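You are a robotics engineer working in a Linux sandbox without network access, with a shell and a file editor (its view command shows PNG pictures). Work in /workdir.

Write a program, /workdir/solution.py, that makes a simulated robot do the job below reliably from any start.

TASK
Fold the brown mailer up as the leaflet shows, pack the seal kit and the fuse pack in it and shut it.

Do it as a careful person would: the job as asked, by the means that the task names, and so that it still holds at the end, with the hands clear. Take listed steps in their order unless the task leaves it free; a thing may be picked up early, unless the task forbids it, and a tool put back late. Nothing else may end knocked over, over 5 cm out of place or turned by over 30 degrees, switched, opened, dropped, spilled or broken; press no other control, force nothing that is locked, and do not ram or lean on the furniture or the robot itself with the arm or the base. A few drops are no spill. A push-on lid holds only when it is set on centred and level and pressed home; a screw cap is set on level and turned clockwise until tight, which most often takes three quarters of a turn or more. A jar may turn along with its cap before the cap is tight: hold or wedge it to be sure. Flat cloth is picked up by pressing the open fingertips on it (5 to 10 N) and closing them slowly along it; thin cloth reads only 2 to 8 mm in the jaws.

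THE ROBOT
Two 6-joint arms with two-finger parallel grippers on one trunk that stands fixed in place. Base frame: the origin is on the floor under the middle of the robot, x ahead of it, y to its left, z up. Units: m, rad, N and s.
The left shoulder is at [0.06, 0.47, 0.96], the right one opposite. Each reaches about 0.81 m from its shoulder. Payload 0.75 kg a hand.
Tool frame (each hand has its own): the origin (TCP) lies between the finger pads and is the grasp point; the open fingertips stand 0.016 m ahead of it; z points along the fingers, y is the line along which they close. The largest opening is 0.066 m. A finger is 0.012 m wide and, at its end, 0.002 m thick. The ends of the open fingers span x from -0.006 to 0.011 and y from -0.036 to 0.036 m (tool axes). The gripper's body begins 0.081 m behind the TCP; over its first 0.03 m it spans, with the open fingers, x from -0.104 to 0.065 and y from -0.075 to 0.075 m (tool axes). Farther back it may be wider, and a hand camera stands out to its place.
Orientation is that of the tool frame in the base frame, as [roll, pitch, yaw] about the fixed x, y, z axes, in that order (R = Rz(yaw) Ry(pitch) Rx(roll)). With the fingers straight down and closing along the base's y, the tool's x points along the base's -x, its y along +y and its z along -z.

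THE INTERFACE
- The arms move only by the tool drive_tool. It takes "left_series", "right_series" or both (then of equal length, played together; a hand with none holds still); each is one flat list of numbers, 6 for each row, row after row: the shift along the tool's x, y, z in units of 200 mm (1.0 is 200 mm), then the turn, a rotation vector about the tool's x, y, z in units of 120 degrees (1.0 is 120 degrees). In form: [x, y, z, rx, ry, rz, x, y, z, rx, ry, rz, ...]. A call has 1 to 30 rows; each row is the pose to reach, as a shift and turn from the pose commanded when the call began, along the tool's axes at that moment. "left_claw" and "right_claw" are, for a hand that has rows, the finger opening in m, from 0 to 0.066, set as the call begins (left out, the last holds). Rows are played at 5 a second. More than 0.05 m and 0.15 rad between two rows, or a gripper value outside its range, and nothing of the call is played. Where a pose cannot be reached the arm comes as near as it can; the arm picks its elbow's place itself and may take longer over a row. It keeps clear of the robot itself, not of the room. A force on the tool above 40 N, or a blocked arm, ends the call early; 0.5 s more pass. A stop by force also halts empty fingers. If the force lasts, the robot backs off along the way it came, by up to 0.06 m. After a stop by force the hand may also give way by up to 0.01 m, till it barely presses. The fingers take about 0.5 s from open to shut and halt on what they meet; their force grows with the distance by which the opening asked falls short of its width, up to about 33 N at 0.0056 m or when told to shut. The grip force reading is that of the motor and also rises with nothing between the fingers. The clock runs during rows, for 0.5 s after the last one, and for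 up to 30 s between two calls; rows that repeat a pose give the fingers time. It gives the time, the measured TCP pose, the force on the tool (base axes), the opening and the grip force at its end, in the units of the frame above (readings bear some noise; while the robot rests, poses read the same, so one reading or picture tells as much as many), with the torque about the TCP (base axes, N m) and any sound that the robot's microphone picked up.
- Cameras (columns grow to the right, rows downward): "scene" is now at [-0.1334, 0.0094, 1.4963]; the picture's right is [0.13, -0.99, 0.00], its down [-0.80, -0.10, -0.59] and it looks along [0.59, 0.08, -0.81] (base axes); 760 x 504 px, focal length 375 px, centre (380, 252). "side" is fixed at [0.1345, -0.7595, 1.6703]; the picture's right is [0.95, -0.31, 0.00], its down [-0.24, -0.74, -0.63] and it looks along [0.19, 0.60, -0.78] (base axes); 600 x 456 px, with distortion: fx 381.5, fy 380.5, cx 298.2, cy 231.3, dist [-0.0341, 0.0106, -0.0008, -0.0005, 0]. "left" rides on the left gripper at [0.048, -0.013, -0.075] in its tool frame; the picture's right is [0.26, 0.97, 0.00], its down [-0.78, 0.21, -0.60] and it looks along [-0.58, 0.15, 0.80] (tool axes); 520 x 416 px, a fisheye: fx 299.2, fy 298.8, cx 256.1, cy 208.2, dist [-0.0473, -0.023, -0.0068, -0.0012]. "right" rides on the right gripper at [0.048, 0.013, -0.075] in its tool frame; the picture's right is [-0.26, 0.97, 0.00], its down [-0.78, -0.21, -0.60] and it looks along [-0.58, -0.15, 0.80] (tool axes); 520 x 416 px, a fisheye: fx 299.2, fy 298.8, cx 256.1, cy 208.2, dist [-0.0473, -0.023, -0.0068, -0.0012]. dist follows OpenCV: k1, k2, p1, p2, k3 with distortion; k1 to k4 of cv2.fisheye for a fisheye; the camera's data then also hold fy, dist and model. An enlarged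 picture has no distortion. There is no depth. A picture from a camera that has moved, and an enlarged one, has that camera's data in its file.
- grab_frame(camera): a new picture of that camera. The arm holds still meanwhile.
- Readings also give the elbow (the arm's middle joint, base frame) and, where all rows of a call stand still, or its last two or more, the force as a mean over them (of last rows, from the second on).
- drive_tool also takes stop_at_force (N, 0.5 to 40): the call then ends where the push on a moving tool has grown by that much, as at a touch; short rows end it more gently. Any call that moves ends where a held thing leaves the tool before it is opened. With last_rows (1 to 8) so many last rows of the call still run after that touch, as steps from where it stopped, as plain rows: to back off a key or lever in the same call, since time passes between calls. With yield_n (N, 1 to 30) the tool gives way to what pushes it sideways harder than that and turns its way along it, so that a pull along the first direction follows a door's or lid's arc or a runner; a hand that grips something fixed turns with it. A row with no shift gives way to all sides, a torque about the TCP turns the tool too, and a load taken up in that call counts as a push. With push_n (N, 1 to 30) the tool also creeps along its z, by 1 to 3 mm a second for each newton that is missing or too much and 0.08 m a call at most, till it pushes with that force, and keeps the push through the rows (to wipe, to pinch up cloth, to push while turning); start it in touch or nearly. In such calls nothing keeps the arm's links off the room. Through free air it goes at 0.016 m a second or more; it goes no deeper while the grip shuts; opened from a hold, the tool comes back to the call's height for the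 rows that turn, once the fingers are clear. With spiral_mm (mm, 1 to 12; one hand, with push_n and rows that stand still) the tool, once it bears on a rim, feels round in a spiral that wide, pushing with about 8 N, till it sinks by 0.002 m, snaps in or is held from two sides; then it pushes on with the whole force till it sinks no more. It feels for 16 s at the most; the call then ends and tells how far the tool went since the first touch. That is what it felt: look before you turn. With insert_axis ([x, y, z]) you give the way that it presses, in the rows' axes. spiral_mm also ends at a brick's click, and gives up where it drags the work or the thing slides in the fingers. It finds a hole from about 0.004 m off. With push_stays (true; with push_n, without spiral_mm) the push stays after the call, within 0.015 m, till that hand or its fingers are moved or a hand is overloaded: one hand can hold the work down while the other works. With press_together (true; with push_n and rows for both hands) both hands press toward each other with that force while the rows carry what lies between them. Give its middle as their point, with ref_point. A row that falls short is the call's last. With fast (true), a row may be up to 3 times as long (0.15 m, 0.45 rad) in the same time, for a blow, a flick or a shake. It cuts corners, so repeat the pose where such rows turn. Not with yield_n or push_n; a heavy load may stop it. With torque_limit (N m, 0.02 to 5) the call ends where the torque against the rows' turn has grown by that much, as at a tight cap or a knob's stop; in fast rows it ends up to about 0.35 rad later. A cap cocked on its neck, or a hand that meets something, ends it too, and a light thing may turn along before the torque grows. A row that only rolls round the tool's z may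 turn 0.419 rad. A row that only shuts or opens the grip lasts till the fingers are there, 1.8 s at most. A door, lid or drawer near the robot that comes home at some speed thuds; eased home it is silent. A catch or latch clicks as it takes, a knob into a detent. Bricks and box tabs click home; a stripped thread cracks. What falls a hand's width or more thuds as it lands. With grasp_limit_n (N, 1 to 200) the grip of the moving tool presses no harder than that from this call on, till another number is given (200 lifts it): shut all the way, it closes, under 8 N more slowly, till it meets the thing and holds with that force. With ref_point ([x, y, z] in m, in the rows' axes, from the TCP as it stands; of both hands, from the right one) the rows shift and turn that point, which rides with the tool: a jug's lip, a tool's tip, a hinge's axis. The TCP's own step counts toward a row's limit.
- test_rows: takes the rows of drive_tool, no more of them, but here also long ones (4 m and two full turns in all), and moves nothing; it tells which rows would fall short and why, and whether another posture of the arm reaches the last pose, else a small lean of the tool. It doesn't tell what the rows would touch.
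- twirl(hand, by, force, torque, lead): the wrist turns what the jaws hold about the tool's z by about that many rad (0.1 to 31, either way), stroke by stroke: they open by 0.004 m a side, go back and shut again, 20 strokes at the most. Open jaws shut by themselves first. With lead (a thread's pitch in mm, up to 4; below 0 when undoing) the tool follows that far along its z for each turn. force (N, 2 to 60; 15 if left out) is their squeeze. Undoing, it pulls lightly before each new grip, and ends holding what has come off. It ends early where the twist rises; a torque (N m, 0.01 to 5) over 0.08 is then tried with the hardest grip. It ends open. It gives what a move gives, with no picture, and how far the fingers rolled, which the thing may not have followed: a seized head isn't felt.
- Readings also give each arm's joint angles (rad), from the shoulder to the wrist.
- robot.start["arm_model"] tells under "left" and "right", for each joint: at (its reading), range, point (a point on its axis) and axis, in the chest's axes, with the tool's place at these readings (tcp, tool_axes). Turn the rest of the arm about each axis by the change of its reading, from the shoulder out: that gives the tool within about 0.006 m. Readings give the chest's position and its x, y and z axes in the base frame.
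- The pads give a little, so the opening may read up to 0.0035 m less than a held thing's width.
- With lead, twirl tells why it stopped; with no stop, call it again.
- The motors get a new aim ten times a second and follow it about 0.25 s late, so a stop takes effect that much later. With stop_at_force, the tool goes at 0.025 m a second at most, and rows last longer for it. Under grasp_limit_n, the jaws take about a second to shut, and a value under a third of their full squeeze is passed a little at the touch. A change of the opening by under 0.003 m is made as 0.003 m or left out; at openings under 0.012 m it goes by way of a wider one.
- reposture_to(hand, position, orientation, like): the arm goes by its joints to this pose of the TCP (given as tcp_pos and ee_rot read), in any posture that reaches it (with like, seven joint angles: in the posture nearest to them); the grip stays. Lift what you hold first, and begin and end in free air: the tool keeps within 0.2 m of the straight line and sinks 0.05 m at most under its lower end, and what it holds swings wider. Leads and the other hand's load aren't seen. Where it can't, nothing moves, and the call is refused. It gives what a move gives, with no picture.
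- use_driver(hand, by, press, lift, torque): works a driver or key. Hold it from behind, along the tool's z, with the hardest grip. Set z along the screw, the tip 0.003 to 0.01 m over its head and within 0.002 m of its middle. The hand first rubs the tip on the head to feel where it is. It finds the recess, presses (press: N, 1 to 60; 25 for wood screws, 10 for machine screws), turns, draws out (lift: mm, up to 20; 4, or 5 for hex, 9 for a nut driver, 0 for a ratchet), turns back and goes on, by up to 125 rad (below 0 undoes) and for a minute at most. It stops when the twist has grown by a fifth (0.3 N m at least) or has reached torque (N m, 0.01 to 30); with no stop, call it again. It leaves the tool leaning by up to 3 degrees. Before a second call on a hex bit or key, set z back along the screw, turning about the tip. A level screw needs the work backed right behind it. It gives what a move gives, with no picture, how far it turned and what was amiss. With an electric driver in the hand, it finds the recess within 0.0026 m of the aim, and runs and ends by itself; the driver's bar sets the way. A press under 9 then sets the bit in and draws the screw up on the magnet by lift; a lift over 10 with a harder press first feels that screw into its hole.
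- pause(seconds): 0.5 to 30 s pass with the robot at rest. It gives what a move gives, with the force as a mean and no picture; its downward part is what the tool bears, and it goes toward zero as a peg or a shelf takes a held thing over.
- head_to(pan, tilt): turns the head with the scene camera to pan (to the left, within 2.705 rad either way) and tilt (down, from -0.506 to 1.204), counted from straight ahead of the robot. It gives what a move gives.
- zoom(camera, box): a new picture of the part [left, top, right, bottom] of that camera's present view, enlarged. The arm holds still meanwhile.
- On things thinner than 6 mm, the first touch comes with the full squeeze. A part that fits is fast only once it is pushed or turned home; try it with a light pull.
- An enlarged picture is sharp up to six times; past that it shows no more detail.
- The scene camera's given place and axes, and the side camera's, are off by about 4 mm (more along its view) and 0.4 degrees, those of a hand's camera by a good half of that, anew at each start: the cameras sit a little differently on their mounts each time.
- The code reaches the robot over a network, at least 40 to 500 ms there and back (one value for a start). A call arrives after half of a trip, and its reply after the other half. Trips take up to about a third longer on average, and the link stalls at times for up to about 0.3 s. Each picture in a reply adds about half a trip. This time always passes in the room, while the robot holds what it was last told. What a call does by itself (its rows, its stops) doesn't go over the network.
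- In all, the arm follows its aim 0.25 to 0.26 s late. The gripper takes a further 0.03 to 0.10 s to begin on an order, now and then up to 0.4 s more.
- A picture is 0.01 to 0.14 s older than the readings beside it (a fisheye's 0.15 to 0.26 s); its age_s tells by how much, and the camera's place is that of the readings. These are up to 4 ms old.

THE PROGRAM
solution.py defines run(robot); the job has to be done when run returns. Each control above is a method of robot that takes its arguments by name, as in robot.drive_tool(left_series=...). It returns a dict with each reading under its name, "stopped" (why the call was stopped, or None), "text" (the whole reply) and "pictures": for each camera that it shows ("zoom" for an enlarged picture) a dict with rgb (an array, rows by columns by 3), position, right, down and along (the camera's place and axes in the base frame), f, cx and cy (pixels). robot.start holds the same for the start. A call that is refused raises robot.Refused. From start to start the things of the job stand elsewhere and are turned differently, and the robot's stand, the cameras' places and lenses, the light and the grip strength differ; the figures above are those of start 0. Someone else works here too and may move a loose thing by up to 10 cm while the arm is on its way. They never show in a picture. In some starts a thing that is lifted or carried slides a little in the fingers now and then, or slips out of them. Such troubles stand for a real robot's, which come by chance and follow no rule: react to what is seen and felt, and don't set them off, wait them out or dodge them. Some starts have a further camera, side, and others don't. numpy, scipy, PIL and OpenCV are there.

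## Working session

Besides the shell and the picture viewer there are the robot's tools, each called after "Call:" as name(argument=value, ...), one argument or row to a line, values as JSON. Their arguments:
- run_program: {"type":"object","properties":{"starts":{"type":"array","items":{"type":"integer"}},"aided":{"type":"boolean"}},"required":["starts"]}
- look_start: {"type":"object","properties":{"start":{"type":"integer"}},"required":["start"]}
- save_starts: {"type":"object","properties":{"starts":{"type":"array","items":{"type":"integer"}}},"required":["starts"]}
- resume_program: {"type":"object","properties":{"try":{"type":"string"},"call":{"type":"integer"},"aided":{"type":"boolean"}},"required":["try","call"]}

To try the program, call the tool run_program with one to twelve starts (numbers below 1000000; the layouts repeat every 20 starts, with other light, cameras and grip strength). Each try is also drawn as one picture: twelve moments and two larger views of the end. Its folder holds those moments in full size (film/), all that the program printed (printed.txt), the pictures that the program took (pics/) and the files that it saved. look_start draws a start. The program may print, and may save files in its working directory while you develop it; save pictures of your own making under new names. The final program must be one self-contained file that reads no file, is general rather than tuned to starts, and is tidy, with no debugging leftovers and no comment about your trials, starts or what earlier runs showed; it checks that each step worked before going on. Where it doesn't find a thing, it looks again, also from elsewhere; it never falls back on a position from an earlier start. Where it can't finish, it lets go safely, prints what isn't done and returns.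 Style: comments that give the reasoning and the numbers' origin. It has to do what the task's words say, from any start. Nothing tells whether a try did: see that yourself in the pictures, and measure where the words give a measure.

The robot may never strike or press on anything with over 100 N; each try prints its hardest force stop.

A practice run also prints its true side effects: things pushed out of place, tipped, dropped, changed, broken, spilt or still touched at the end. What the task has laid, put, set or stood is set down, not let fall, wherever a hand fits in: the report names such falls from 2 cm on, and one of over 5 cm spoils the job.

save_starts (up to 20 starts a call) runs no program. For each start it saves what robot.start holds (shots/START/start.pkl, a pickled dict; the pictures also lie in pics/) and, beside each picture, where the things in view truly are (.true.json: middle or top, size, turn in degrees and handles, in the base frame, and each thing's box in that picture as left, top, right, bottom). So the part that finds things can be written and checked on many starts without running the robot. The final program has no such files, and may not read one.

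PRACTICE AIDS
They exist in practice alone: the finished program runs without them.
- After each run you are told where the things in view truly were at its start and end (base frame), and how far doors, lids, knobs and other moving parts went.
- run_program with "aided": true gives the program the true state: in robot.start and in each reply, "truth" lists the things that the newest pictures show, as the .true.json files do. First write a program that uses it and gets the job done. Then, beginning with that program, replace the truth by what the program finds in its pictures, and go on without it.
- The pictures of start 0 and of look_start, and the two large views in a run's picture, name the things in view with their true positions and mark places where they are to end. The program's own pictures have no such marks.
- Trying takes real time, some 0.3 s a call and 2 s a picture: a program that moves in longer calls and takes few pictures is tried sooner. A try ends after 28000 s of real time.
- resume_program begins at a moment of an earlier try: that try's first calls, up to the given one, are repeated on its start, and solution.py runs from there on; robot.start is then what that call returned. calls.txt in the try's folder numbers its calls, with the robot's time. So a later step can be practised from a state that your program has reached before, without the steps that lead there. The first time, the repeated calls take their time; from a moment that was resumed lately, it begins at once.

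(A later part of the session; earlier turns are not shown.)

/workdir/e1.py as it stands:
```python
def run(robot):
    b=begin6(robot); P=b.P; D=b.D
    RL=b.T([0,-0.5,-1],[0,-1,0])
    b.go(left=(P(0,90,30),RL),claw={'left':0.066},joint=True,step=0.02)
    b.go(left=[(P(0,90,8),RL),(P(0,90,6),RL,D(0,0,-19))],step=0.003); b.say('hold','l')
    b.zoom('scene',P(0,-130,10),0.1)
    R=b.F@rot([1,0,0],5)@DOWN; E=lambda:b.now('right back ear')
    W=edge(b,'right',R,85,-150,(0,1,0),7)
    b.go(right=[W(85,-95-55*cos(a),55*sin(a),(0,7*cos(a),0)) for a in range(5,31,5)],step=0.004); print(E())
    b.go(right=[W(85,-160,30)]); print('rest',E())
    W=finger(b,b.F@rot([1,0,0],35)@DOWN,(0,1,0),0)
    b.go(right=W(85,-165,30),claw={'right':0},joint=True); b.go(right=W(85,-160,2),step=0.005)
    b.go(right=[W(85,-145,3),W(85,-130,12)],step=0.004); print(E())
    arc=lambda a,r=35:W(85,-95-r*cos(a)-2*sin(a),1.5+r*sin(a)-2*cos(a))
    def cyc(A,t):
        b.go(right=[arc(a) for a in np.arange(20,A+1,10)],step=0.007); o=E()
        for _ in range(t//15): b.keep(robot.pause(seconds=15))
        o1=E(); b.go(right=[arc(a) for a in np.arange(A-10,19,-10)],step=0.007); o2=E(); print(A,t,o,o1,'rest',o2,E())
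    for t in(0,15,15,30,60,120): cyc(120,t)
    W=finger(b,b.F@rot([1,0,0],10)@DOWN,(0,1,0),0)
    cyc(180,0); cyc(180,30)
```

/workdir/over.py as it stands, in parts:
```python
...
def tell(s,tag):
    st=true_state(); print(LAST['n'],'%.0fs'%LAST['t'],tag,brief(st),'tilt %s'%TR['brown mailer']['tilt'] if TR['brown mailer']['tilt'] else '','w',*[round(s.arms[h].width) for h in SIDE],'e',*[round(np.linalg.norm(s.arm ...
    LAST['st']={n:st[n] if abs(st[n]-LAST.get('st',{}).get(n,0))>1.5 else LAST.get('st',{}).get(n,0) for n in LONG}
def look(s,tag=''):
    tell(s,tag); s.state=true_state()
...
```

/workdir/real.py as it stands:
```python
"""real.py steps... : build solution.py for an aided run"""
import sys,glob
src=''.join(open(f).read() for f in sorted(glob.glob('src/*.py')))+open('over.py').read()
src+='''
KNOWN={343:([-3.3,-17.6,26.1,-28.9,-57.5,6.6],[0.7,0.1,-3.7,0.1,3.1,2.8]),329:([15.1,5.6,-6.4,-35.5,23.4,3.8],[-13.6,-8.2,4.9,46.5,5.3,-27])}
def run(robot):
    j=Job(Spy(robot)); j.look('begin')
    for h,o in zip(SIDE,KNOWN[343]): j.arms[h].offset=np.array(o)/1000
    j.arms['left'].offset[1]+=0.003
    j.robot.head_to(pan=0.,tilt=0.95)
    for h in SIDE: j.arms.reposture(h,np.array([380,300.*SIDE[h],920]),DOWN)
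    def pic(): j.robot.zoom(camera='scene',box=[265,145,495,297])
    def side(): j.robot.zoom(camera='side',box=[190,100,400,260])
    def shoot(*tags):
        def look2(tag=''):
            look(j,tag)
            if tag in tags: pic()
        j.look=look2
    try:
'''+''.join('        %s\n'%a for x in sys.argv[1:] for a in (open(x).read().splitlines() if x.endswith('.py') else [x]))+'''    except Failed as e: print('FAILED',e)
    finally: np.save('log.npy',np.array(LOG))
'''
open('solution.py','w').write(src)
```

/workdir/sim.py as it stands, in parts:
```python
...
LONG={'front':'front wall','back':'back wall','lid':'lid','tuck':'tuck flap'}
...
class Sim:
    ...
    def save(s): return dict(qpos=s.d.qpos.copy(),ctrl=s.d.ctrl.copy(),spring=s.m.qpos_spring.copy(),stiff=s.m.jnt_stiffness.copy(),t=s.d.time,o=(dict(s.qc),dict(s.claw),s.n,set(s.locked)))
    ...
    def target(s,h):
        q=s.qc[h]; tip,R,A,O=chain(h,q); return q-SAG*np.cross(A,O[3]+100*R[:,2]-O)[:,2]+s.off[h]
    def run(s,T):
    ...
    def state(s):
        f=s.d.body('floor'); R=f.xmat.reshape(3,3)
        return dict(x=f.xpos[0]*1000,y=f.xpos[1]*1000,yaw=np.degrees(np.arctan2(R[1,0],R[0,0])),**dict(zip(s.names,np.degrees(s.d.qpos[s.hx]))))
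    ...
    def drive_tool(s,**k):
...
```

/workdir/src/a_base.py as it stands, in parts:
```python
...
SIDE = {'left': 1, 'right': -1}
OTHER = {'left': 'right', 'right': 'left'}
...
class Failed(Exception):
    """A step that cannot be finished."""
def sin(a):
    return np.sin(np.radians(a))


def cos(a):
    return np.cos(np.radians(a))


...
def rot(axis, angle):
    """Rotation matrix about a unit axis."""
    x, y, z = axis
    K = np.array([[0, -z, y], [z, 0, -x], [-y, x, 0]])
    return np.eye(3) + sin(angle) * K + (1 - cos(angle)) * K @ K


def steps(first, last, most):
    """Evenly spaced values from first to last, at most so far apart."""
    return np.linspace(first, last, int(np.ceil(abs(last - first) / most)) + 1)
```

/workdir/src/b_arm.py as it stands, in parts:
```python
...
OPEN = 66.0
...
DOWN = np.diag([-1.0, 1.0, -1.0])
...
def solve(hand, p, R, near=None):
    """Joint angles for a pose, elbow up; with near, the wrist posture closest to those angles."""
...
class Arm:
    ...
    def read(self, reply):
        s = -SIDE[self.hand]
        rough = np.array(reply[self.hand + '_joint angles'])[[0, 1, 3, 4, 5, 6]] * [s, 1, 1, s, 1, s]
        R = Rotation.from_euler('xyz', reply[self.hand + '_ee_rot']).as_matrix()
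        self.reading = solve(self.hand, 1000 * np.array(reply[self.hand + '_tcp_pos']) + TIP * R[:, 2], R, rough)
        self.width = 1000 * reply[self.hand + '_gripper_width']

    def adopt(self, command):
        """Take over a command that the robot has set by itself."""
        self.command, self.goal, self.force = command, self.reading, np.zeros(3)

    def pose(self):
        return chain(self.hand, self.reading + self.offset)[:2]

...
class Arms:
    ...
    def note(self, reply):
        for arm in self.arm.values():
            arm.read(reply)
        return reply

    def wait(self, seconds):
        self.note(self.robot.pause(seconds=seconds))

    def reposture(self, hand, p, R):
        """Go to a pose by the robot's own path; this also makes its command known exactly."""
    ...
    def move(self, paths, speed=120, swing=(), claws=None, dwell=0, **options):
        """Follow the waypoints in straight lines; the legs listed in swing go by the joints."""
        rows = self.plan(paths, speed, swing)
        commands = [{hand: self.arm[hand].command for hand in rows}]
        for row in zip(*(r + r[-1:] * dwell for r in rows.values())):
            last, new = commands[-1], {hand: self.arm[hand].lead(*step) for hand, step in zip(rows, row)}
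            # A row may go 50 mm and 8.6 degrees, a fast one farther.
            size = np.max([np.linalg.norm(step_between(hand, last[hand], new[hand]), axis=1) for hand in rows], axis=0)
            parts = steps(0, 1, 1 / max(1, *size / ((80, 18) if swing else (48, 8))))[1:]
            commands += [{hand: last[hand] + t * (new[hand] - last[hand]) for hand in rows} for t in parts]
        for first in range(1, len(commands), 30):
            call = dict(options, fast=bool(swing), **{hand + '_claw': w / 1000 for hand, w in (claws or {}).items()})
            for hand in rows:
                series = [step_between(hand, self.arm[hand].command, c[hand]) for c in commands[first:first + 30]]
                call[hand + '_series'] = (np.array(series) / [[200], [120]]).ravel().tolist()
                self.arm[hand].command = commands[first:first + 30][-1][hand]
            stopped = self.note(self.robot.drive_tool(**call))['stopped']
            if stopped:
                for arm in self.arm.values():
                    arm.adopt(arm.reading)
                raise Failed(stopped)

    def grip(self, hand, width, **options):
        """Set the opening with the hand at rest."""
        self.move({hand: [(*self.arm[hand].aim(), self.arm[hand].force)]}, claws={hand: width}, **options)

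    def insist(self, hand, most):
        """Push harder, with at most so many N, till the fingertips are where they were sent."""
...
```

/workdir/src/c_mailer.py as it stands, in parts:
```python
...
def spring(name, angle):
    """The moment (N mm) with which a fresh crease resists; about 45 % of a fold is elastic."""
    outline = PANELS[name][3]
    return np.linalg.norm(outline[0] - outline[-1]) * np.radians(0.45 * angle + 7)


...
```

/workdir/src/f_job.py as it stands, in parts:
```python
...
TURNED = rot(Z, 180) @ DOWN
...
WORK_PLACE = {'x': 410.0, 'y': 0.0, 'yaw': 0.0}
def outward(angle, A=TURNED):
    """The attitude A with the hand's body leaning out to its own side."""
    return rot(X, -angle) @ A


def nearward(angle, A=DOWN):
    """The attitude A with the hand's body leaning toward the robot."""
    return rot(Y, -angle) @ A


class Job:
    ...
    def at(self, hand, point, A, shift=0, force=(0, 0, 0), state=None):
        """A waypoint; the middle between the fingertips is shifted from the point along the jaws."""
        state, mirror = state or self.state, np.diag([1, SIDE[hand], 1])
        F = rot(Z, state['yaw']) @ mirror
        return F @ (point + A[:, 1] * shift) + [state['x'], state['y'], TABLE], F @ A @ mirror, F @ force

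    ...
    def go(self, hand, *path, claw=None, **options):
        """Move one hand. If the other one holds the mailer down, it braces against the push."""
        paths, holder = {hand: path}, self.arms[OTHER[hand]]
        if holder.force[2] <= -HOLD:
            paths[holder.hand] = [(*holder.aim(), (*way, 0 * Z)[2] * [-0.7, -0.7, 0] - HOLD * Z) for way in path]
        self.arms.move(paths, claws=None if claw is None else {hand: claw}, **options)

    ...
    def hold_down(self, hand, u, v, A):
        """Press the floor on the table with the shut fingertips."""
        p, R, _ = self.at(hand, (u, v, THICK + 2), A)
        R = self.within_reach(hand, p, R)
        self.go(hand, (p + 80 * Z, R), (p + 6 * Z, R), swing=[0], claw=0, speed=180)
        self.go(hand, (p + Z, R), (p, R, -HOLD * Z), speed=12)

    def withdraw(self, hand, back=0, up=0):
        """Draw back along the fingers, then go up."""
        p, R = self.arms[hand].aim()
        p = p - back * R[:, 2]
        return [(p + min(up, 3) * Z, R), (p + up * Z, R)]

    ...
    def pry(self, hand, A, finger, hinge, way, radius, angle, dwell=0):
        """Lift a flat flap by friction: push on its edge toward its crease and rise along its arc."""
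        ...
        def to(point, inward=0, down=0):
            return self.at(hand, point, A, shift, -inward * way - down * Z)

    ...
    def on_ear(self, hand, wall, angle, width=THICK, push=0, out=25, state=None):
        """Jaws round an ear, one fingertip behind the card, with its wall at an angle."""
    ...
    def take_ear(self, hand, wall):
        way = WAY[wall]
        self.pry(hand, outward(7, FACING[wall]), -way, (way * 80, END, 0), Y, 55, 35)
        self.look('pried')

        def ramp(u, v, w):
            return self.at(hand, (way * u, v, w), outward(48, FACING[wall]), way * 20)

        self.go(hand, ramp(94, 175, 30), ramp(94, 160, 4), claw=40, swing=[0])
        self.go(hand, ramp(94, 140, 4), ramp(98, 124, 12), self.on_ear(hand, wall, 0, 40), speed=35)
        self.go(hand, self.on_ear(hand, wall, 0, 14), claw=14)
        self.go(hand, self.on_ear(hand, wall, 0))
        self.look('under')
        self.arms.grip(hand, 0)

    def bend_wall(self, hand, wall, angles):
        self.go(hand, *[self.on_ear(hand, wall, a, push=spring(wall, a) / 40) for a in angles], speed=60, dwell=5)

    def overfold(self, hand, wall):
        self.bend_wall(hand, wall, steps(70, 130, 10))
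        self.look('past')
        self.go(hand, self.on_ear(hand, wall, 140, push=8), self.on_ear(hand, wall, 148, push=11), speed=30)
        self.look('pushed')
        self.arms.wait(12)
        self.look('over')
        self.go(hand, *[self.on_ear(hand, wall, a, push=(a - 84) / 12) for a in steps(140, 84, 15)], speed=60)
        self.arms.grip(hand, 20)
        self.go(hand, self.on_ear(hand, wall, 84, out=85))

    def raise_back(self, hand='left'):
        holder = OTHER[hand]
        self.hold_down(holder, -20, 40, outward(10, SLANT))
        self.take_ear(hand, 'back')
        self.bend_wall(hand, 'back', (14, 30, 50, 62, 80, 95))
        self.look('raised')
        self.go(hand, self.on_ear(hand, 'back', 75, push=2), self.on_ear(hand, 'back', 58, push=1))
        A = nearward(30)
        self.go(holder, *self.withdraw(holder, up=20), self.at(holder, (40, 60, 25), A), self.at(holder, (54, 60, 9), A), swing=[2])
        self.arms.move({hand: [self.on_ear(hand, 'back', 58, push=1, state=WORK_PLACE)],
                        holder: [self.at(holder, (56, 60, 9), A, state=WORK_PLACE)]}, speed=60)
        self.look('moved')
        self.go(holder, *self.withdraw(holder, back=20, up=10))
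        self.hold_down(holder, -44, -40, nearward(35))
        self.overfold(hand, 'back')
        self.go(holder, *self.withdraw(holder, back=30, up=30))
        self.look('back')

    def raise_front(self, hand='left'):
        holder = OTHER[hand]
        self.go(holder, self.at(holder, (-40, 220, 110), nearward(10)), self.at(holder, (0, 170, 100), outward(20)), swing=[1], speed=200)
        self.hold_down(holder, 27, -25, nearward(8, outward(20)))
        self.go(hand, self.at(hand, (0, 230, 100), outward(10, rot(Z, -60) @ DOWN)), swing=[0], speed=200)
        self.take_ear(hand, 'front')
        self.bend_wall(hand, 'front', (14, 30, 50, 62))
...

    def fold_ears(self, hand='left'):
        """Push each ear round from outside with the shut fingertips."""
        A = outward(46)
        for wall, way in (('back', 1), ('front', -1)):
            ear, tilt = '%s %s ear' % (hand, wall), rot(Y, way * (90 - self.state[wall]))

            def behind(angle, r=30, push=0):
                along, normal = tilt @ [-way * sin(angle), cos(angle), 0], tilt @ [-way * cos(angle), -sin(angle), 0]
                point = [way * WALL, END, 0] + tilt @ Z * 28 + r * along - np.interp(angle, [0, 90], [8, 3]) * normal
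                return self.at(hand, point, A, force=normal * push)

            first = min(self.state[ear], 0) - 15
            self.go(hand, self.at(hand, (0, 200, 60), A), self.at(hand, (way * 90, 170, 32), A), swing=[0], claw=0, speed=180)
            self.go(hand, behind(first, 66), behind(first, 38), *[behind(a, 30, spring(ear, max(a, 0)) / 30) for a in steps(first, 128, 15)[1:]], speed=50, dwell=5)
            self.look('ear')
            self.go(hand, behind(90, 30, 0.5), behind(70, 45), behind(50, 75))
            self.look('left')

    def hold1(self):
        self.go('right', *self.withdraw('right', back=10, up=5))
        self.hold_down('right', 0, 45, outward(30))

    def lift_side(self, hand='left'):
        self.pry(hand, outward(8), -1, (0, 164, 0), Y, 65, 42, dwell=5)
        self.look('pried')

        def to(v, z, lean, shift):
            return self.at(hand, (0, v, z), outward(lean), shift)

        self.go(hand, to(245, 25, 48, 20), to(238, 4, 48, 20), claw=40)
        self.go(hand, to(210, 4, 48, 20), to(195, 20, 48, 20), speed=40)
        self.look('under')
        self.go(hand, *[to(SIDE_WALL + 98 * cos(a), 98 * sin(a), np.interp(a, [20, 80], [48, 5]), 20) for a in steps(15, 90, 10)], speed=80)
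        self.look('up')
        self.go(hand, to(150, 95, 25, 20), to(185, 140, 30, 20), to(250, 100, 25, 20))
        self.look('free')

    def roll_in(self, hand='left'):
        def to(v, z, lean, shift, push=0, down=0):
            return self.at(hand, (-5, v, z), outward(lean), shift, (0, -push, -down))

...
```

```bash
cd /workdir && cp src/f_job.py tmp/f_job_v2.py && python - <<'E'
s=open('src/f_job.py').read()
a=s.index("    def bend_wall("); b=s.index("    def fold_ears")
s=s[:a]+'''    def overfold(self, hand, wall):
        self.go(hand, *[self.on_ear(hand, wall, a, push=spring(wall, a) / 38) for a in steps(14, 130, 12)], speed=60)
        self.tell('past')
        self.go(hand, self.on_ear(hand, wall, 140, push=8), self.on_ear(hand, wall, 150, push=11), speed=30)
        self.tell('pushed')
        self.arms.wait(12)
        self.look('over')
        self.go(hand, *[self.on_ear(hand, wall, a, push=(a - 84) / 12) for a in steps(140, 84, 15)], speed=60)
        self.arms.grip(hand, 20)
        self.go(hand, self.on_ear(hand, wall, 84, out=85))

    def raise_back(self, hand='left'):
        holder = OTHER[hand]
        self.go(holder, self.at(holder, (40, 170, 120), outward(10)), swing=[0], speed=200)
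        self.hold_down(holder, -44, -30, TURNED)
        self.take_ear(hand, 'back')
        self.overfold(hand, 'back')
        self.look('back')

    def tow(self, hand='right'):
        A = nearward(20, TURNED)
        self.go(hand, *self.withdraw(hand, up=20), self.at(hand, (35, 0, 30), TURNED), self.at(hand, (46, 0, 14), A), claw=OPEN)
        self.go(hand, self.at(hand, (52, 0, 12), A), self.at(hand, (52, 0, 12), A, state=WORK_PLACE), speed=60)
        self.go(hand, *self.withdraw(hand, back=30))
        self.look('towed')

    def raise_front(self, hand='left'):
        holder = OTHER[hand]
        self.hold_down(holder, 27, -25, nearward(8, outward(20)))
        self.go(hand, self.at(hand, (0, 230, 100), outward(10, rot(Z, -60) @ DOWN)), swing=[0], speed=200)
        self.take_ear(hand, 'front')
        self.overfold(hand, 'front')
        self.look('front')

'''+s[b:]
open('src/f_job.py','w').write(s)
E
python loc.py 6 slide raise_back tow raise_front -v 160,30,560,10,70,16,60,30; python real.py "shoot('over','back','towed','front')" "j.slide()" "j.raise_back()" "j.tow()" "j.raise_front()" "j.park('right',20,90)" "j.park('left',0,30)" "j.look()" "pic()"
```

```text
0 14s begin 300 0 0.0 | lbe=3 rbe=3  w 66 66 e 0 0
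   touch 4 L:d405/R:rail=11mm
   touch 5 L:d405/R:rail=11mm
   touch 6 L:d405/R:rail=3mm
   touch 7 L:d405/R:rail=2mm
7 34s   z0 0.3 dz 34.7 short 10.7 302 -6 -0.3 | front=2 rbe=1  w 66 0 e 20 6
8 35s pried 302 -6 -0.3 |   w 66 0 e 1 6
12 46s under 295 -15 -8.5 |   w 14 0 e 0 6
14 53s past 295 -15 -8.5 | lbe=1  w 0 0 e 17 5
15 54s pushed 295 -15 -8.5 |   w 0 0 e 27 5
16 67s over 295 -15 -8.5 |   w 0 0 e 27 5
19 73s back 295 -15 -8.5 |   w 20 0 e 0 5
22 81s towed 295 -11 -8.8 | front=0  w 20 66 e 0 0
   touch 26 deck/L:fish=2mm
   touch 27 deck/L:fish=16.3N
   touch 28 deck/L:fish=16.6N
   touch 29 deck/L:fish=1mm
29 100s   z0 4.4 dz 34.7 short 7.8 295 -11 -8.8 |   w 66 0 e 14 2
30 101s pried 295 -11 -8.8 |   w 66 0 e 0 2
   STOP 31 row 10 {'left': array([-2., 21., 28.]), 'right': array([-0., -0., 20.])}
   touch 31 deck/L:finger-1=8N deck/L:fish=41.6N
STOP 31 force
orkdir/loc.py", line 16, in <module>
    f,*args=a.split(':'); getattr(j,f)(*args)
                          ~~~~~~~~~~~~^^^^^^^
  File "<string>", line 463, in raise_front
  File "<string>", line 426, in take_ear
  File "<string>", line 336, in go
  File "<string>", line 211, in move
Failed: force

real 7s
```

```bash
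cd /workdir && sed -i 's/self.hold_down(holder, -44, -30, TURNED)/self.hold_down(holder, -44, -35, outward(8))/; s/self.pry(hand, outward(7, FACING/self.pry(hand, outward(10, FACING/' src/f_job.py; for t in 6; do python loc.py 6 slide raise_back trace=$t | sed 's/left back ear/lbe/;s/right back ear/rbe/' | cut -c1-150; done
```

```text
0 14s begin 300 0 0.0 | lbe=3 rbe=3  w 66 66 e 0 0
     0 [-1.3  2.1  5.1] [-0.1 -0.6 21.3] x=300
     1 [0. 0. 0.] [-0.2 -0.7 21.3] x=300
     2 [0. 0. 0.] [-0.2 -0.9 21.3] x=300
     3 [0. 0. 0.] [-0.3 -1.  21.2] x=300
     4 [-0.4  2.9  1.5] [-0.2 -2.3 21. ] x=300
     5 [-0.2  6.2  1.3] [-0.2 -4.7 20.7] x=300
     6 [-0.1  7.6  3.1] [-0.1 -6.5 27.2] x=300
7 34s   z0 0.4 dz 34.1 short 9.5 300 -0 -0.6 | lbe=54 rbe=1  w 66 0 e 17 2
8 35s pried 300 -0 -0.6 | lbe=20  w 66 0 e 0 2
12 46s under 300 -0 -0.6 | lid=-2 lbe=32  w 14 0 e 0 2
   touch 14 R:fore/tuck=0.7N lid/R:fish=6.1N L:fish/L wing=6mm
14 53s past 307 1 2.3 | back=121 lid=-25 tuck=2 lbe=-14  w 1 0 e 4 6
   touch 15 lid/R:fish=4.5N L:fish/L wing=5mm
15 55s pushed 307 2 3.2 | back=138 lid=-59 lbe=-22 lw=7 rbe=-9  w 2 0 e 6 6
   touch 16 lid/R:fish=3N
16 67s over 307 2 3.2 |   w 2 0 e 5 6
   touch 17 lid/R:fish=6.4N L:fish/L wing=2mm
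19 73s back 310 4 6.1 | back=75 lid=-31 lbe=-5 lw=2 rbe=-2  w 20 0 e 0 9
real 6s
```

```bash
cd /workdir && python loc.py 6 raise_back tow raise_front; python real.py "shoot('over','back','towed','front')" "j.slide()" "j.raise_back()" "j.tow()" "j.raise_front()" "j.park('right',20,90)" "j.park('left',0,30)" "j.look()" "pic()"
```

```text
0 73s begin 310 4 6.1 | back=75 lid=-31 lbe=-5 lw=2 rbe=-2  w 20 0 e 0 0
   touch 2 front/R:d405=0.8N leaflet/tuck=2.5N
   touch 3 leaflet/tuck=1.6N front/R:d405=0.3N
3 80s towed 362 9 2.3 | back=68 lbe=-2 lt=-2 tilt 24 w 20 66 e 1 2
10 98s   z0 0.4 dz 34.5 short -0.1 357 8 2.3 | back=73 lfe=38 lw=0 lt=-0  w 66 0 e 4 2
11 99s pried 357 8 2.3 | lfe=9  w 66 0 e 0 2
   touch 13 deck/L:fish=2.4N
   touch 14 deck/L:fish=12N
   touch 15 deck/L:fish=14.1N
15 107s under 357 8 2.6 | front=8 lfe=39 lbe=-4  w 14 0 e 13 2
   touch 16 deck/L:fish=9.4N
   touch 17 deck/L:fish=0mm deck/L:rail=3mm
17 114s past 355 12 -0.9 | front=119 lfe=-20  w 1 0 e 2 9
18 116s pushed 355 13 -1.5 | front=137 lfe=-27 rfe=-7 rbe=-0  w 1 0 e 5 9
19 128s over 355 13 -1.5 |   w 1 0 e 4 9
22 134s front 353 19 -4.7 | front=79 lfe=-7 rfe=-2  w 20 0 e 0 11
real 5s
```

Call:
run_program(
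  starts=[6],
  aided=true,
)

```text
start 6: the program ran to its end; ended at 107 s after 45 calls; force stops 1, the hardest at 40 N; side effects: spares mailer is still touched; spares mailer back is still touched; picture: runs/032_start6/film.png
truly, at the start (base frame, m): brown mailer middle [0.343, -0.005, 0.741], turned -83.0 degrees; seal kit middle [0.539, 0.279, 0.749], turned 55.0 degrees; brown mailer inside top [0.347, -0.004, 0.743], turned -83.0 degrees; fuse pack middle [0.5, -0.23, 0.749], turned -88.0 degrees; brown mailer left outer wall middle [0.327, 0.124, 0.741], turned to -0.0 degrees (shut 90.0, open 0.0); brown mailer left wall top middle [0.323, 0.159, 0.741], turned to 0.0 degrees (shut 90.0, open 0.0); brown mailer left inner wall middle [0.318, 0.193, 0.741], turned to 0.0 degrees (shut 90.0, open 0.0); brown mailer left back ear middle [0.416, 0.126, 0.741], turned to 0.0 degrees (shut 90.0, open 0.0); brown mailer left front ear middle [0.239, 0.104, 0.741], turned to -0.0 degrees (shut 90.0, open 0.0); brown mailer back wall middle [0.433, 0.006, 0.741], turned to -0.0 degrees (shut 90.0, open 0.0); brown mailer front wall middle [0.253, -0.016, 0.741], turned to 0.0 degrees (shut 90.0, open 0.0); brown mailer left lid wing middle [0.508, 0.127, 0.741], turned to 0.0 degrees (shut 90.0, open 0.0); brown mailer lid middle [0.521, 0.017, 0.741], turned to -0.0 degrees (shut 90.0, open 0.0); brown mailer right outer wall middle [0.359, -0.134, 0.741], turned to -0.0 degrees (shut 90.0, open 0.0); brown mailer right back ear middle [0.446, -0.114, 0.741], turned to 0.0 degrees (shut 90.0, open 0.0); brown mailer right front ear middle [0.269, -0.136, 0.741], turned to -0.0 degrees (shut 90.0, open 0.0)
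truly, at the end (base frame, m): brown mailer middle [0.319, -0.013, 0.742], turned -85.0 degrees; seal kit middle [0.539, 0.279, 0.749], turned 55.0 degrees; brown mailer inside top [0.323, -0.012, 0.743], turned -85.0 degrees; fuse pack middle [0.5, -0.23, 0.749], turned -88.0 degrees; brown mailer back wall middle [0.4, -0.005, 0.764], turned to 45.0 degrees (shut 90.0, open 0.0); brown mailer left inner wall middle [0.3, 0.185, 0.742], turned to 0.1 degrees (shut 90.0, open 0.0); brown mailer left wall top middle [0.303, 0.151, 0.742], turned to -0.1 degrees (shut 90.0, open 0.0); brown mailer left front ear middle [0.219, 0.099, 0.742], turned to 0.0 degrees (shut 90.0, open 0.0); brown mailer left back ear middle [0.387, 0.115, 0.764], turned to 2.4 degrees (shut 90.0, open 0.0); brown mailer left outer wall middle [0.307, 0.117, 0.742], turned to 0.1 degrees (shut 90.0, open 0.0); brown mailer lid middle [0.475, 0.002, 0.808], turned to -22.8 degrees (shut 90.0, open 0.0); brown mailer right back ear middle [0.411, -0.126, 0.763], turned to -0.4 degrees (shut 90.0, open 0.0); brown mailer front wall middle [0.229, -0.021, 0.742], turned to 1.0 degrees (shut 90.0, open 0.0); brown mailer right outer wall middle [0.332, -0.142, 0.742], turned to 0.3 degrees (shut 90.0, open 0.0); brown mailer left lid wing middle [0.465, 0.112, 0.808], turned to 0.0 degrees (shut 90.0, open 0.0); brown mailer right lid wing middle [0.486, -0.108, 0.808], turned to 0.0 degrees (shut 90.0, open 0.0)
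truly, parts that move: brown mailer left outer wall turns from 90 (shut) to 0 (open) degrees: -0 at the start, -0.4 to 2 on the way, 0.1 at the end; brown mailer left wall top turns from 90 (shut) to 0 (open) degrees: 0 at the start, -0.5 to 0.2 on the way, -0.1 at the end; brown mailer left inner wall turns from 90 (shut) to 0 (open) degrees: 0 at the start, -0.2 to 0.1 on the way, 0.1 at the end; brown mailer left back ear turns from 90 (shut) to 0 (open) degrees: 0 at the start, -20.7 to 53.9 on the way, 2.4 at the end; brown mailer left front ear turns from 90 (shut) to 0 (open) degrees: -0 at the start, -0 to -0 on the way, 0 at the end; brown mailer back wall turns from 90 (shut) to 0 (open) degrees: -0 at the start, -0 to 134.1 on the way, 45 at the end; brown mailer front wall turns from 90 (shut) to 0 (open) degrees: 0 at the start, 0 to 1.6 on the way, 1 at the end; brown mailer left lid wing turns from 90 (shut) to 0 (open) degrees: 0 at the start, 0 to 0 on the way, 0 at the end
0 0s begin 343 -5 7.0 |   w 66 66 e 0 0
7 15s slid 298 0 0.0 |   w 66 66 e 1 1
  > 10 right hand out of reach, approached as far as the arm can row 6 (row 6: the arm would meet the robot's body; short by 0.004 m and 0.0 rad)
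14 34s   z0 0.8 dz 34.4 short 9.2 297 -1 -1.2 | lbe=54  w 66 0 e 17 5
15 35s pried 297 -1 -1.2 | lbe=24  w 66 0 e 2 5
19 45s under 297 -1 -1.2 | lbe=33  w 14 0 e 1 5
21 52s past 297 -1 -1.2 | front=2 back=116 lid=-11 lbe=-13 tilt 2 w 2 0 e 10 4
22 54s pushed 297 0 -0.6 | back=130 lid=-39 lbe=-17  w 3 0 e 14 5
23 66s over 297 0 -0.5 | back=134 lid=-47 lbe=-20  w 2 0 e 12 5
  > 25 right hand out of reach, approached as far as the arm can row 1 (row 1: the arm would meet the robot's body; short by 0.005 m and 0.0 rad)
27 70s back 297 1 -0.3 | back=73 lid=-24 lbe=2  w 20 0 e 33 5
31 78s towed 333 -9 3.8 | back=56 tilt 39 w 20 66 e 32 19
  > 35 left hand out of reach, approached as far as the arm can row 7 (row 7: joint 4 at its end (1 is at the shoulder); short by 0.004 m and 0.14 rad)
  > 36 left hand out of reach, approached as far as the arm can row 2 (row 2: joint 4 at its end (1 is at the shoulder); short by 0.024 m and 0.175 rad)
40 98s   z0 21.4 dz 74.1 short -69.3 318 -10 4.1 | back=43  w 66 0 e 88 13
41 99s pried 318 -10 4.1 |   w 66 0 e 105 13
STOP 45 stopped in row 2 (left hand): the force on the tool passed its limit at 40 N (the readings
FAILED stopped in row 2 (left hand): the force on the tool passed its limit at 40 N (the readings are from after the stop); the commanded pose is now the measured one
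```

```bash
cd /workdir
python - <<'E'
s=open('/workdir/src/b_arm.py').read()
s=s.replace('''            stopped = self.note(self.robot.drive_tool(**call))['stopped']
            if stopped:
                for arm in self.arm.values():
                    arm.adopt(arm.reading)
                raise Failed(stopped)
''','''            reply = self.note(self.robot.drive_tool(**call))
            if reply['stopped']:
                for arm in self.arm.values():
                    arm.adopt(arm.reading)
                raise Failed(reply['stopped'])
            if any('out of reach' in key for key in reply):
                raise Failed('an arm fell short of its pose')
''')
open('/workdir/src/b_arm.py','w').write(s)
s=open('/workdir/src/f_job.py').read()
s=s.replace("        self.tell('pushed')\n","        self.tell('pushed')\n        self.arms.insist(hand, 17)\n        self.tell('insisted')\n")
s=s.replace('''        holder = OTHER[hand]
        self.hold_down(holder, 27, -25''','''        holder = OTHER[hand]
        self.go(holder, self.at(holder, (-40, 220, 110), nearward(10)), self.at(holder, (0, 170, 100), outward(20)), swing=[0, 1], speed=200)
        self.hold_down(holder, 27, -25''')
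open('/workdir/src/f_job.py','w').write(s)
E
cat > setst.py <<'E'
"""setst.py name x y yaw k=v ... : make a local snapshot with these rest angles"""
import sys,pickle
from sim import *
s=Sim(6); d=s.d; A=sys.argv
d.joint('floor').qpos[:]=[float(A[2])/1000,float(A[3])/1000,.74,cos(float(A[4])/2),0,0,sin(float(A[4])/2)]
short={(''.join(w[0] for w in n.split()) if ' ' in n else n):n for n in LONG}
for a in A[5:]:
    k,v=a.split('='); v=[float(x) for x in v.split('/')]; j=s.m.joint(short[k]); d.qpos[j.qposadr]=np.radians(v[0]); s.m.qpos_spring[j.qposadr]=np.radians(v[-1])
for n,y in(('seal kit',.4),('fuse pack',-.4)): d.joint(n).qpos[:2]=.5,y*1.15
for i,h in enumerate(SIDE): s.qc[h]=solve(h,np.array([380,300.*SIDE[h],920]),DOWN); d.qpos[s.ix[h]]=s.qc[h]; d.ctrl[6*i:6*i+6]=s.target(h)
mujoco.mj_forward(s.m,d); s.run(0.04); s.run(2); print({k:round(v) for k,v in s.state().items() if abs(v)>1}); pickle.dump(s.save(),open(f'tmp/snap_6_{A[1]}.pkl','wb'))
E
python setst.py b 403 1 0 back=82/85 lid=-22/-20 rbe=-13; python loc.py 6 b raise_front;  python real.py "shoot('over','front')" "j.raise_front()" "j.park('right',20,90)" "j.park('left',0,30)" "j.look()" "pic()"
```

```text
{'x': 403, 'y': 1, 'back': 82, 'lid': -22, 'right back ear': -13}
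0 2s begin 403 1 0.0 | back=82 lid=-22 rbe=-13  w 66 66 e 0 0
   touch 2 lid/R:fish=1mm
   touch 3 lid/R:fish=1.2N
   touch 4 lid/R:fish=0.1N
   touch 5 lid/R:fish=0.1N
   touch 6 lid/R:fish=0.1N
   touch 7 lid/R:fish=0.1N
   touch 8 lid/R:fish=0mm
8 23s   z0 0.4 dz 35.3 short -0.2 403 1 0.0 | lfe=40  w 66 0 e 5 3
   touch 9 lid/R:fish=0mm
9 25s pried 403 1 0.0 | lfe=9  w 66 0 e 0 3
   touch 10 lid/R:fish=0mm
   touch 11 lid/R:fish=-0mm
   touch 12 lid/R:fish=0mm
   touch 13 lid/R:fish=0mm
13 33s under 403 1 0.3 | front=5 lfe=29  w 14 0 e 0 3
   touch 14 lid/R:fish=0.2N
   touch 15 lid/R:fish=0.5N
15 40s past 401 3 -2.3 | front=120 lfe=-18  w 2 0 e 3 5
   touch 16 lid/R:fish=0.4N
16 41s pushed 401 3 -2.9 | front=139 back=80 lfe=-22 rfe=-11  w 2 0 e 2 6
   touch 17 lid/R:fish=0.1N
   touch 18 lid/R:fish=-0mm
   touch 19 lid/R:fish=0.1N
19 46s insisted 401 4 -2.9 |   w 2 0 e 2 7
   touch 20 lid/R:fish=0mm
20 58s over 401 4 -2.9 |   w 2 0 e 2 7
   touch 21 lid/R:fish=0.8N
   touch 22 lid/R:fish=0.1N
   touch 23 lid/R:fish=-0mm
23 64s front 401 6 -4.7 | front=81 lfe=-3 rfe=-2  w 20 0 e 0 8
real 7s
```

Call:
resume_program(
  try="023_start6",
  call=40,
  aided=true,
)

```text
start 6: the program ran to its end; ended at 156 s after 25 calls; force stops 0; side effects: spares mailer is still touched; picture: runs/033_start6/film.png
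truly, at the start (base frame, m): brown mailer middle [0.343, -0.005, 0.741], turned -83.0 degrees; seal kit middle [0.539, 0.279, 0.749], turned 55.0 degrees; brown mailer inside top [0.347, -0.004, 0.743], turned -83.0 degrees; fuse pack middle [0.5, -0.23, 0.749], turned -88.0 degrees; brown mailer left outer wall middle [0.327, 0.124, 0.741], turned to -0.0 degrees (shut 90.0, open 0.0); brown mailer left wall top middle [0.323, 0.159, 0.741], turned to 0.0 degrees (shut 90.0, open 0.0); brown mailer left inner wall middle [0.318, 0.193, 0.741], turned to 0.0 degrees (shut 90.0, open 0.0); brown mailer left back ear middle [0.416, 0.126, 0.741], turned to 0.0 degrees (shut 90.0, open 0.0); brown mailer left front ear middle [0.239, 0.104, 0.741], turned to -0.0 degrees (shut 90.0, open 0.0); brown mailer back wall middle [0.433, 0.006, 0.741], turned to -0.0 degrees (shut 90.0, open 0.0); brown mailer front wall middle [0.253, -0.016, 0.741], turned to 0.0 degrees (shut 90.0, open 0.0); brown mailer left lid wing middle [0.508, 0.127, 0.741], turned to 0.0 degrees (shut 90.0, open 0.0); brown mailer lid middle [0.521, 0.017, 0.741], turned to -0.0 degrees (shut 90.0, open 0.0); brown mailer right outer wall middle [0.359, -0.134, 0.741], turned to -0.0 degrees (shut 90.0, open 0.0); brown mailer right back ear middle [0.446, -0.114, 0.741], turned to 0.0 degrees (shut 90.0, open 0.0); brown mailer right front ear middle [0.269, -0.136, 0.741], turned to -0.0 degrees (shut 90.0, open 0.0)
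truly, at the end (base frame, m): brown mailer middle [0.403, 0.001, 0.741], turned -90.0 degrees; seal kit middle [0.539, 0.279, 0.749], turned 55.0 degrees; brown mailer inside top [0.407, 0.001, 0.743], turned -90.0 degrees; fuse pack middle [0.5, -0.23, 0.749], turned -88.0 degrees; brown mailer back wall middle [0.466, 0.001, 0.773], turned to 82.1 degrees (shut 90.0, open 0.0); brown mailer left front ear middle [0.339, 0.122, 0.771], turned to -1.5 degrees (shut 90.0, open 0.0); brown mailer left inner wall middle [0.403, 0.2, 0.742], turned to -0.0 degrees (shut 90.0, open 0.0); brown mailer front wall middle [0.34, 0.001, 0.772], turned to 82.4 degrees (shut 90.0, open 0.0); brown mailer left wall top middle [0.403, 0.166, 0.742], turned to 0.0 degrees (shut 90.0, open 0.0); brown mailer left outer wall middle [0.403, 0.131, 0.741], turned to 0.0 degrees (shut 90.0, open 0.0); brown mailer left back ear middle [0.466, 0.122, 0.771], turned to -0.0 degrees (shut 90.0, open 0.0); brown mailer lid middle [0.499, 0.001, 0.854], turned to -21.9 degrees (shut 90.0, open 0.0); brown mailer right back ear middle [0.472, -0.119, 0.771], turned to -13.2 degrees (shut 90.0, open 0.0); brown mailer left lid wing middle [0.5, 0.112, 0.854], turned to -1.1 degrees (shut 90.0, open 0.0); brown mailer right outer wall middle [0.403, -0.129, 0.742], turned to 0.0 degrees (shut 90.0, open 0.0); brown mailer right front ear middle [0.337, -0.12, 0.771], turned to -6.9 degrees (shut 90.0, open 0.0)
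truly, parts that move: brown mailer left outer wall turns from 90 (shut) to 0 (open) degrees: -0 at the start, -0 to -0 on the way, 0 at the end; brown mailer left wall top turns from 90 (shut) to 0 (open) degrees: 0 at the start, 0 to 0 on the way, 0 at the end; brown mailer left inner wall turns from 90 (shut) to 0 (open) degrees: 0 at the start, 0 to 0 on the way, -0 at the end; brown mailer left back ear turns from 90 (shut) to 0 (open) degrees: 0 at the start, 0 to 0 on the way, -0 at the end; brown mailer left front ear turns from 90 (shut) to 0 (open) degrees: -0 at the start, -15.2 to 52.9 on the way, -1.5 at the end; brown mailer back wall turns from 90 (shut) to 0 (open) degrees: -0 at the start, -0 to 82.2 on the way, 82.1 at the end; brown mailer front wall turns from 90 (shut) to 0 (open) degrees: 0 at the start, 0 to 142.8 on the way, 82.4 at the end; brown mailer left lid wing turns from 90 (shut) to 0 (open) degrees: 0 at the start, -1.1 to 0 on the way, -1.1 at the end
0 94s begin 403 1 0.0 | back=82 lid=-22 rbe=-13  w 30 0 e 0 0
11 120s   z0 0.4 dz 35.4 short 6.6 403 1 0.0 | lfe=53  w 66 0 e 13 4
12 121s pried 403 1 0.0 | lfe=23  w 66 0 e 1 4
16 128s under 403 1 0.0 | lfe=34  w 15 0 e 2 4
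18 135s past 403 1 0.0 | front=122 lfe=-13  w 3 0 e 3 4
19 137s pushed 403 1 0.0 | front=142 lfe=-15 rfe=-13  w 4 0 e 2 4
19 137s insisted 403 1 0.0 |   w 4 0 e 2 4
20 150s over 403 1 0.0 | rfe=-18  w 4 0 e 2 4
24 155s front 403 1 0.0 | front=82 lfe=-2 rfe=-7  w 20 0 e 0 4
FAILED a pose is out of the right arm's reach(2, array([ 0.38,  0.07,  2.17,  0.44,  0.69, -3.1 ]))
```

```bash
cd /workdir && tail -3 runs/033_start6/calls.txt
python - <<'E'
s=open('/workdir/real.py').read()
s=s.replace("    for h in SIDE: j.arms.reposture(h,np.array([380,300.*SIDE[h],920]),DOWN)\n","""    for h in SIDE:
        p,R=j.arms[h].pose()
        if p[2]<830 and abs(p[1])<150:
            j.arms.grip(h,max(j.arms[h].width+12,20)); j.go(h,(p+(850-p[2])*Z,R))
        j.arms.reposture(h,np.array([380,300.*SIDE[h],920]),rot(Z,-150*SIDE[h])@DOWN)
""")
open('/workdir/real.py','w').write(s)
s=open('/workdir/setst.py').read().replace("920]),DOWN)","920]),rot(Z,-150*SIDE[h])@DOWN)"); open('/workdir/setst.py','w').write(s)
s=open('/workdir/src/f_job.py').read()
s=s.replace('''        self.go('right', *self.withdraw('right', back=10, up=5))
        self.hold_down('right', 0, 45, outward(30))''','''        self.hold_down('right', 0, 40, nearward(4, outward(25)))''')
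open('/workdir/src/f_job.py','w').write(s)
E
python setst.py f 403 1 0 back=82/85 lid=-22/-20 rbe=-13 front=82/80 rfe=-7; python loc.py 6 f hold1 fold_ears lift_side roll_in -v 200,35,520,2,60,16,60,60
```

```text
63 153.8 s drive_tool
64 155.3 s drive_tool
65 155.4 s zoom
{'x': 403, 'y': 1, 'front': 82, 'back': 82, 'lid': -22, 'right front ear': -7, 'right back ear': -13}
0 2s begin 403 1 0.0 | front=82 back=82 lid=-22 rfe=-7 rbe=-13  w 66 66 e 0 0
4 18s ear 403 1 0.0 | front=80 back=79 lbe=132  w 0 0 e 6 2
5 20s left 403 1 0.0 | lbe=69  w 0 0 e 0 2
7 27s ear 403 1 0.0 | back=81 lfe=132  w 0 0 e 1 2
8 29s left 403 1 0.0 | lfe=68  w 0 0 e 0 2
12 43s   z0 0.3 dz 47.8 short -0.4 403 1 0.0 | lbe=67 lt=16 li=32  w 66 0 e 6 4
13 45s pried 403 1 0.0 | lfe=67 lt=2 li=9  w 66 0 e 1 4
s)
                          ~~~~~~~~~~~~^^^^^^^
  File "<string>", line 500, in lift_side
  File "<string>", line 338, in go
  File "<string>", line 193, in move
  File "<string>", line 187, in plan
Failed: a pose is out of the left arm's reach(0, array([-0.47,  0.43,  1.96, -0.57,  0.65,  3.11]))

real 3s
```

View /workdir/tmp/a.png

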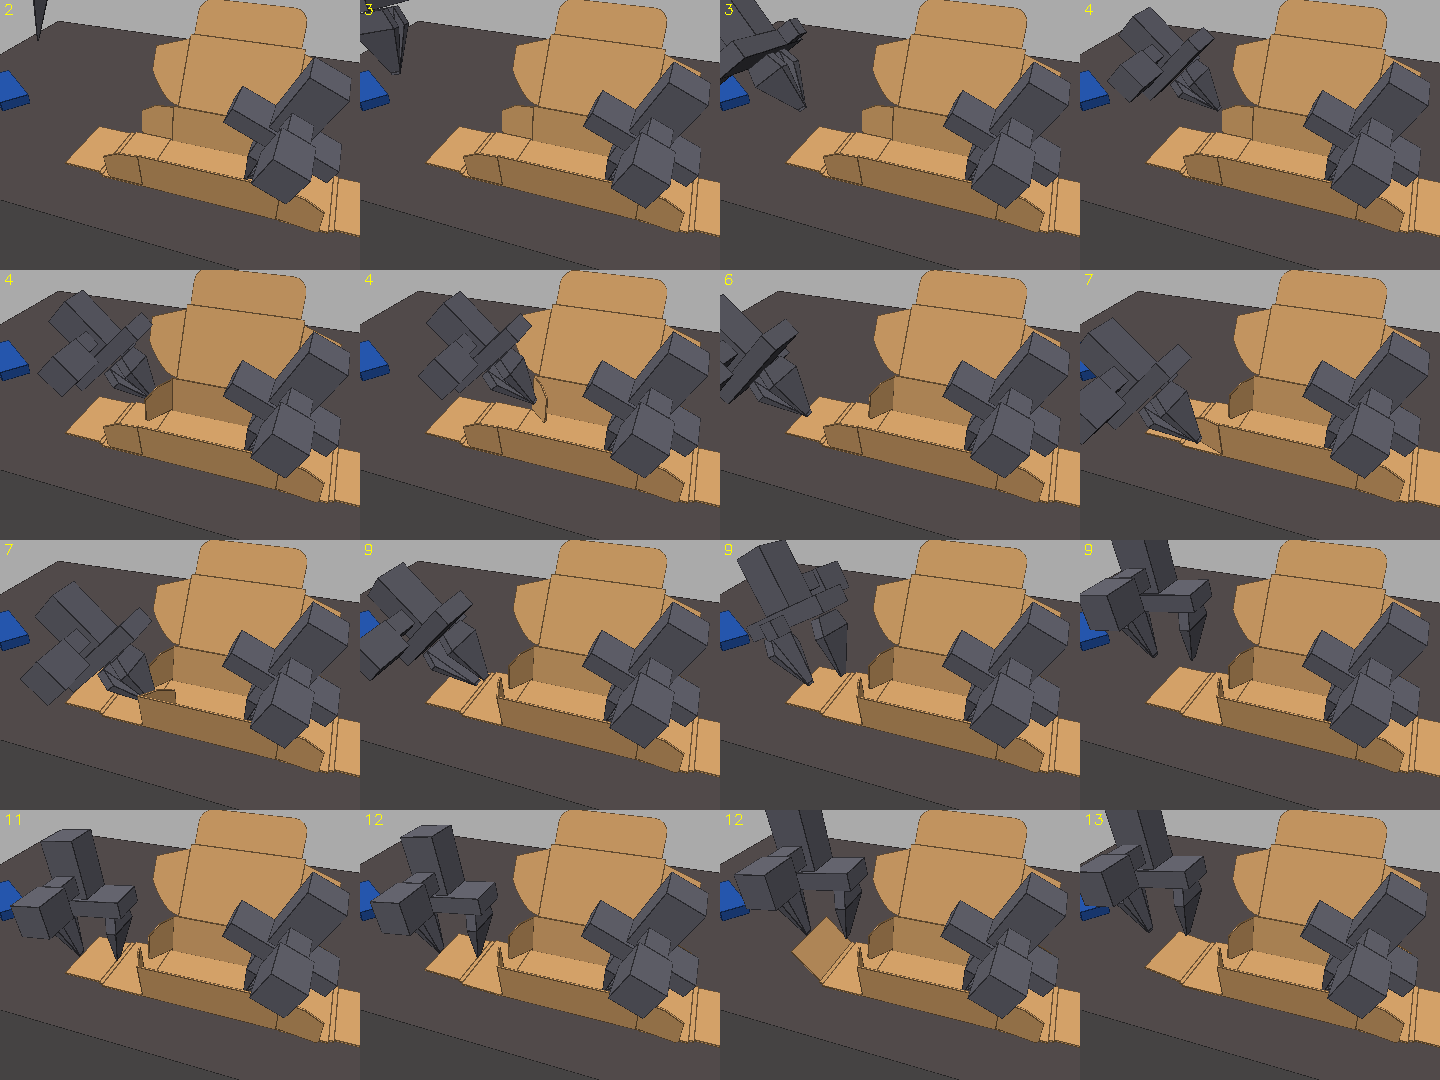

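```bash
cd /workdir; python - <<'E'
s=open('/workdir/src/f_job.py').read()
s=s.replace("A = outward(46)","A = outward(54, DOWN)").replace("self.pry(hand, outward(8), -1, (0, 164, 0), Y, 65, 42, dwell=5)","self.pry(hand, outward(10, DOWN), 1, (0, 164, 0), Y, 65, 48, dwell=5)")
s=s.replace("return self.at(hand, (0, v, z), outward(lean), shift)","return self.at(hand, (0, v, z), outward(lean, DOWN), -shift)").replace("(-5, v, z), outward(lean), shift,","(-12, v, z), nearward(6, outward(lean, DOWN)), -shift,")
s=s.replace("to(238, 4, 48, 20), claw=40)","to(238, 4, 48, 20), claw=40, swing=[0])")
s=s.replace("        A = outward(54, DOWN)\n","        A = outward(54, DOWN)\n        self.go(hand, self.at(hand, (0, 290, 130), DOWN), swing=[0], speed=200)\n")
open('/workdir/src/f_job.py','w').write(s)
E
python loc.py 6 f hold1 fold_ears lift_side roll_in -v 185,25,420,15,60,16,70,100
```

```text
0 2s begin 403 1 0.0 | front=82 back=82 lid=-22 rfe=-7 rbe=-13  w 66 66 e 0 0
5 19s ear 403 1 0.0 | front=80 back=79 lbe=132  w 0 0 e 6 2
6 20s left 403 1 0.0 | lbe=69  w 0 0 e 0 2
8 28s ear 403 1 0.0 | back=81 lfe=132  w 0 0 e 1 2
9 29s left 403 1 0.0 | lfe=68  w 0 0 e 0 2
13 41s   z0 0.4 dz 52.9 short -0.4 403 1 0.0 | lbe=67 lt=18 li=37  w 66 0 e 7 4
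14 43s pried 403 1 0.0 | lt=2 li=12  w 66 0 e 0 4
16 48s under 403 1 0.0 | lfe=66 lo=8 lt=6 li=15  w 40 0 e 1 4
17 51s up 403 1 0.0 | front=75 back=75 lfe=84 lbe=84 lo=73 lt=20 li=26  w 40 0 e 3 4
18 54s free 403 1 0.0 | front=77 back=78 lfe=68 lbe=68 lo=29 lt=5 li=13  w 40 0 e 0 4
20 58s upright 403 1 0.0 | lo=35 lt=17 li=18  w 66 0 e 1 4
21 60s over 403 1 0.0 | front=75 back=76 lfe=82 lbe=82 lo=67 lt=12 li=15  w 66 0 e 4 4
   touch 22 L inner/L:fish=3mm L inner/L:rail=2.9N
22 62s down 403 1 0.0 | lfe=86 lbe=86 lo=80  w 52 0 e 7 4
   touch 23 L inner/L:rail=32.7N
23 63s narrow 403 0 0.0 | lfe=88 lo=85 lt=-4 li=21  w 35 0 e 18 4
   STOP 24 row 0 {'left': array([-7.,  9., 36.]), 'right': array([-0., -0., 19.])}
   touch 24 L inner/L:rail=29N
STOP 24 force
Traceback (most recent call last):
  File "/workdir/loc.py", line 16, in <module>
    f,*args=a.split(':'); getattr(j,f)(*args)
                          ~~~~~~~~~~~~^^^^^^^
  File "<string>", line 522, in roll_in
  File "<string>", line 338, in go
  File "<string>", line 211, in move
Failed: force

real 4s
```

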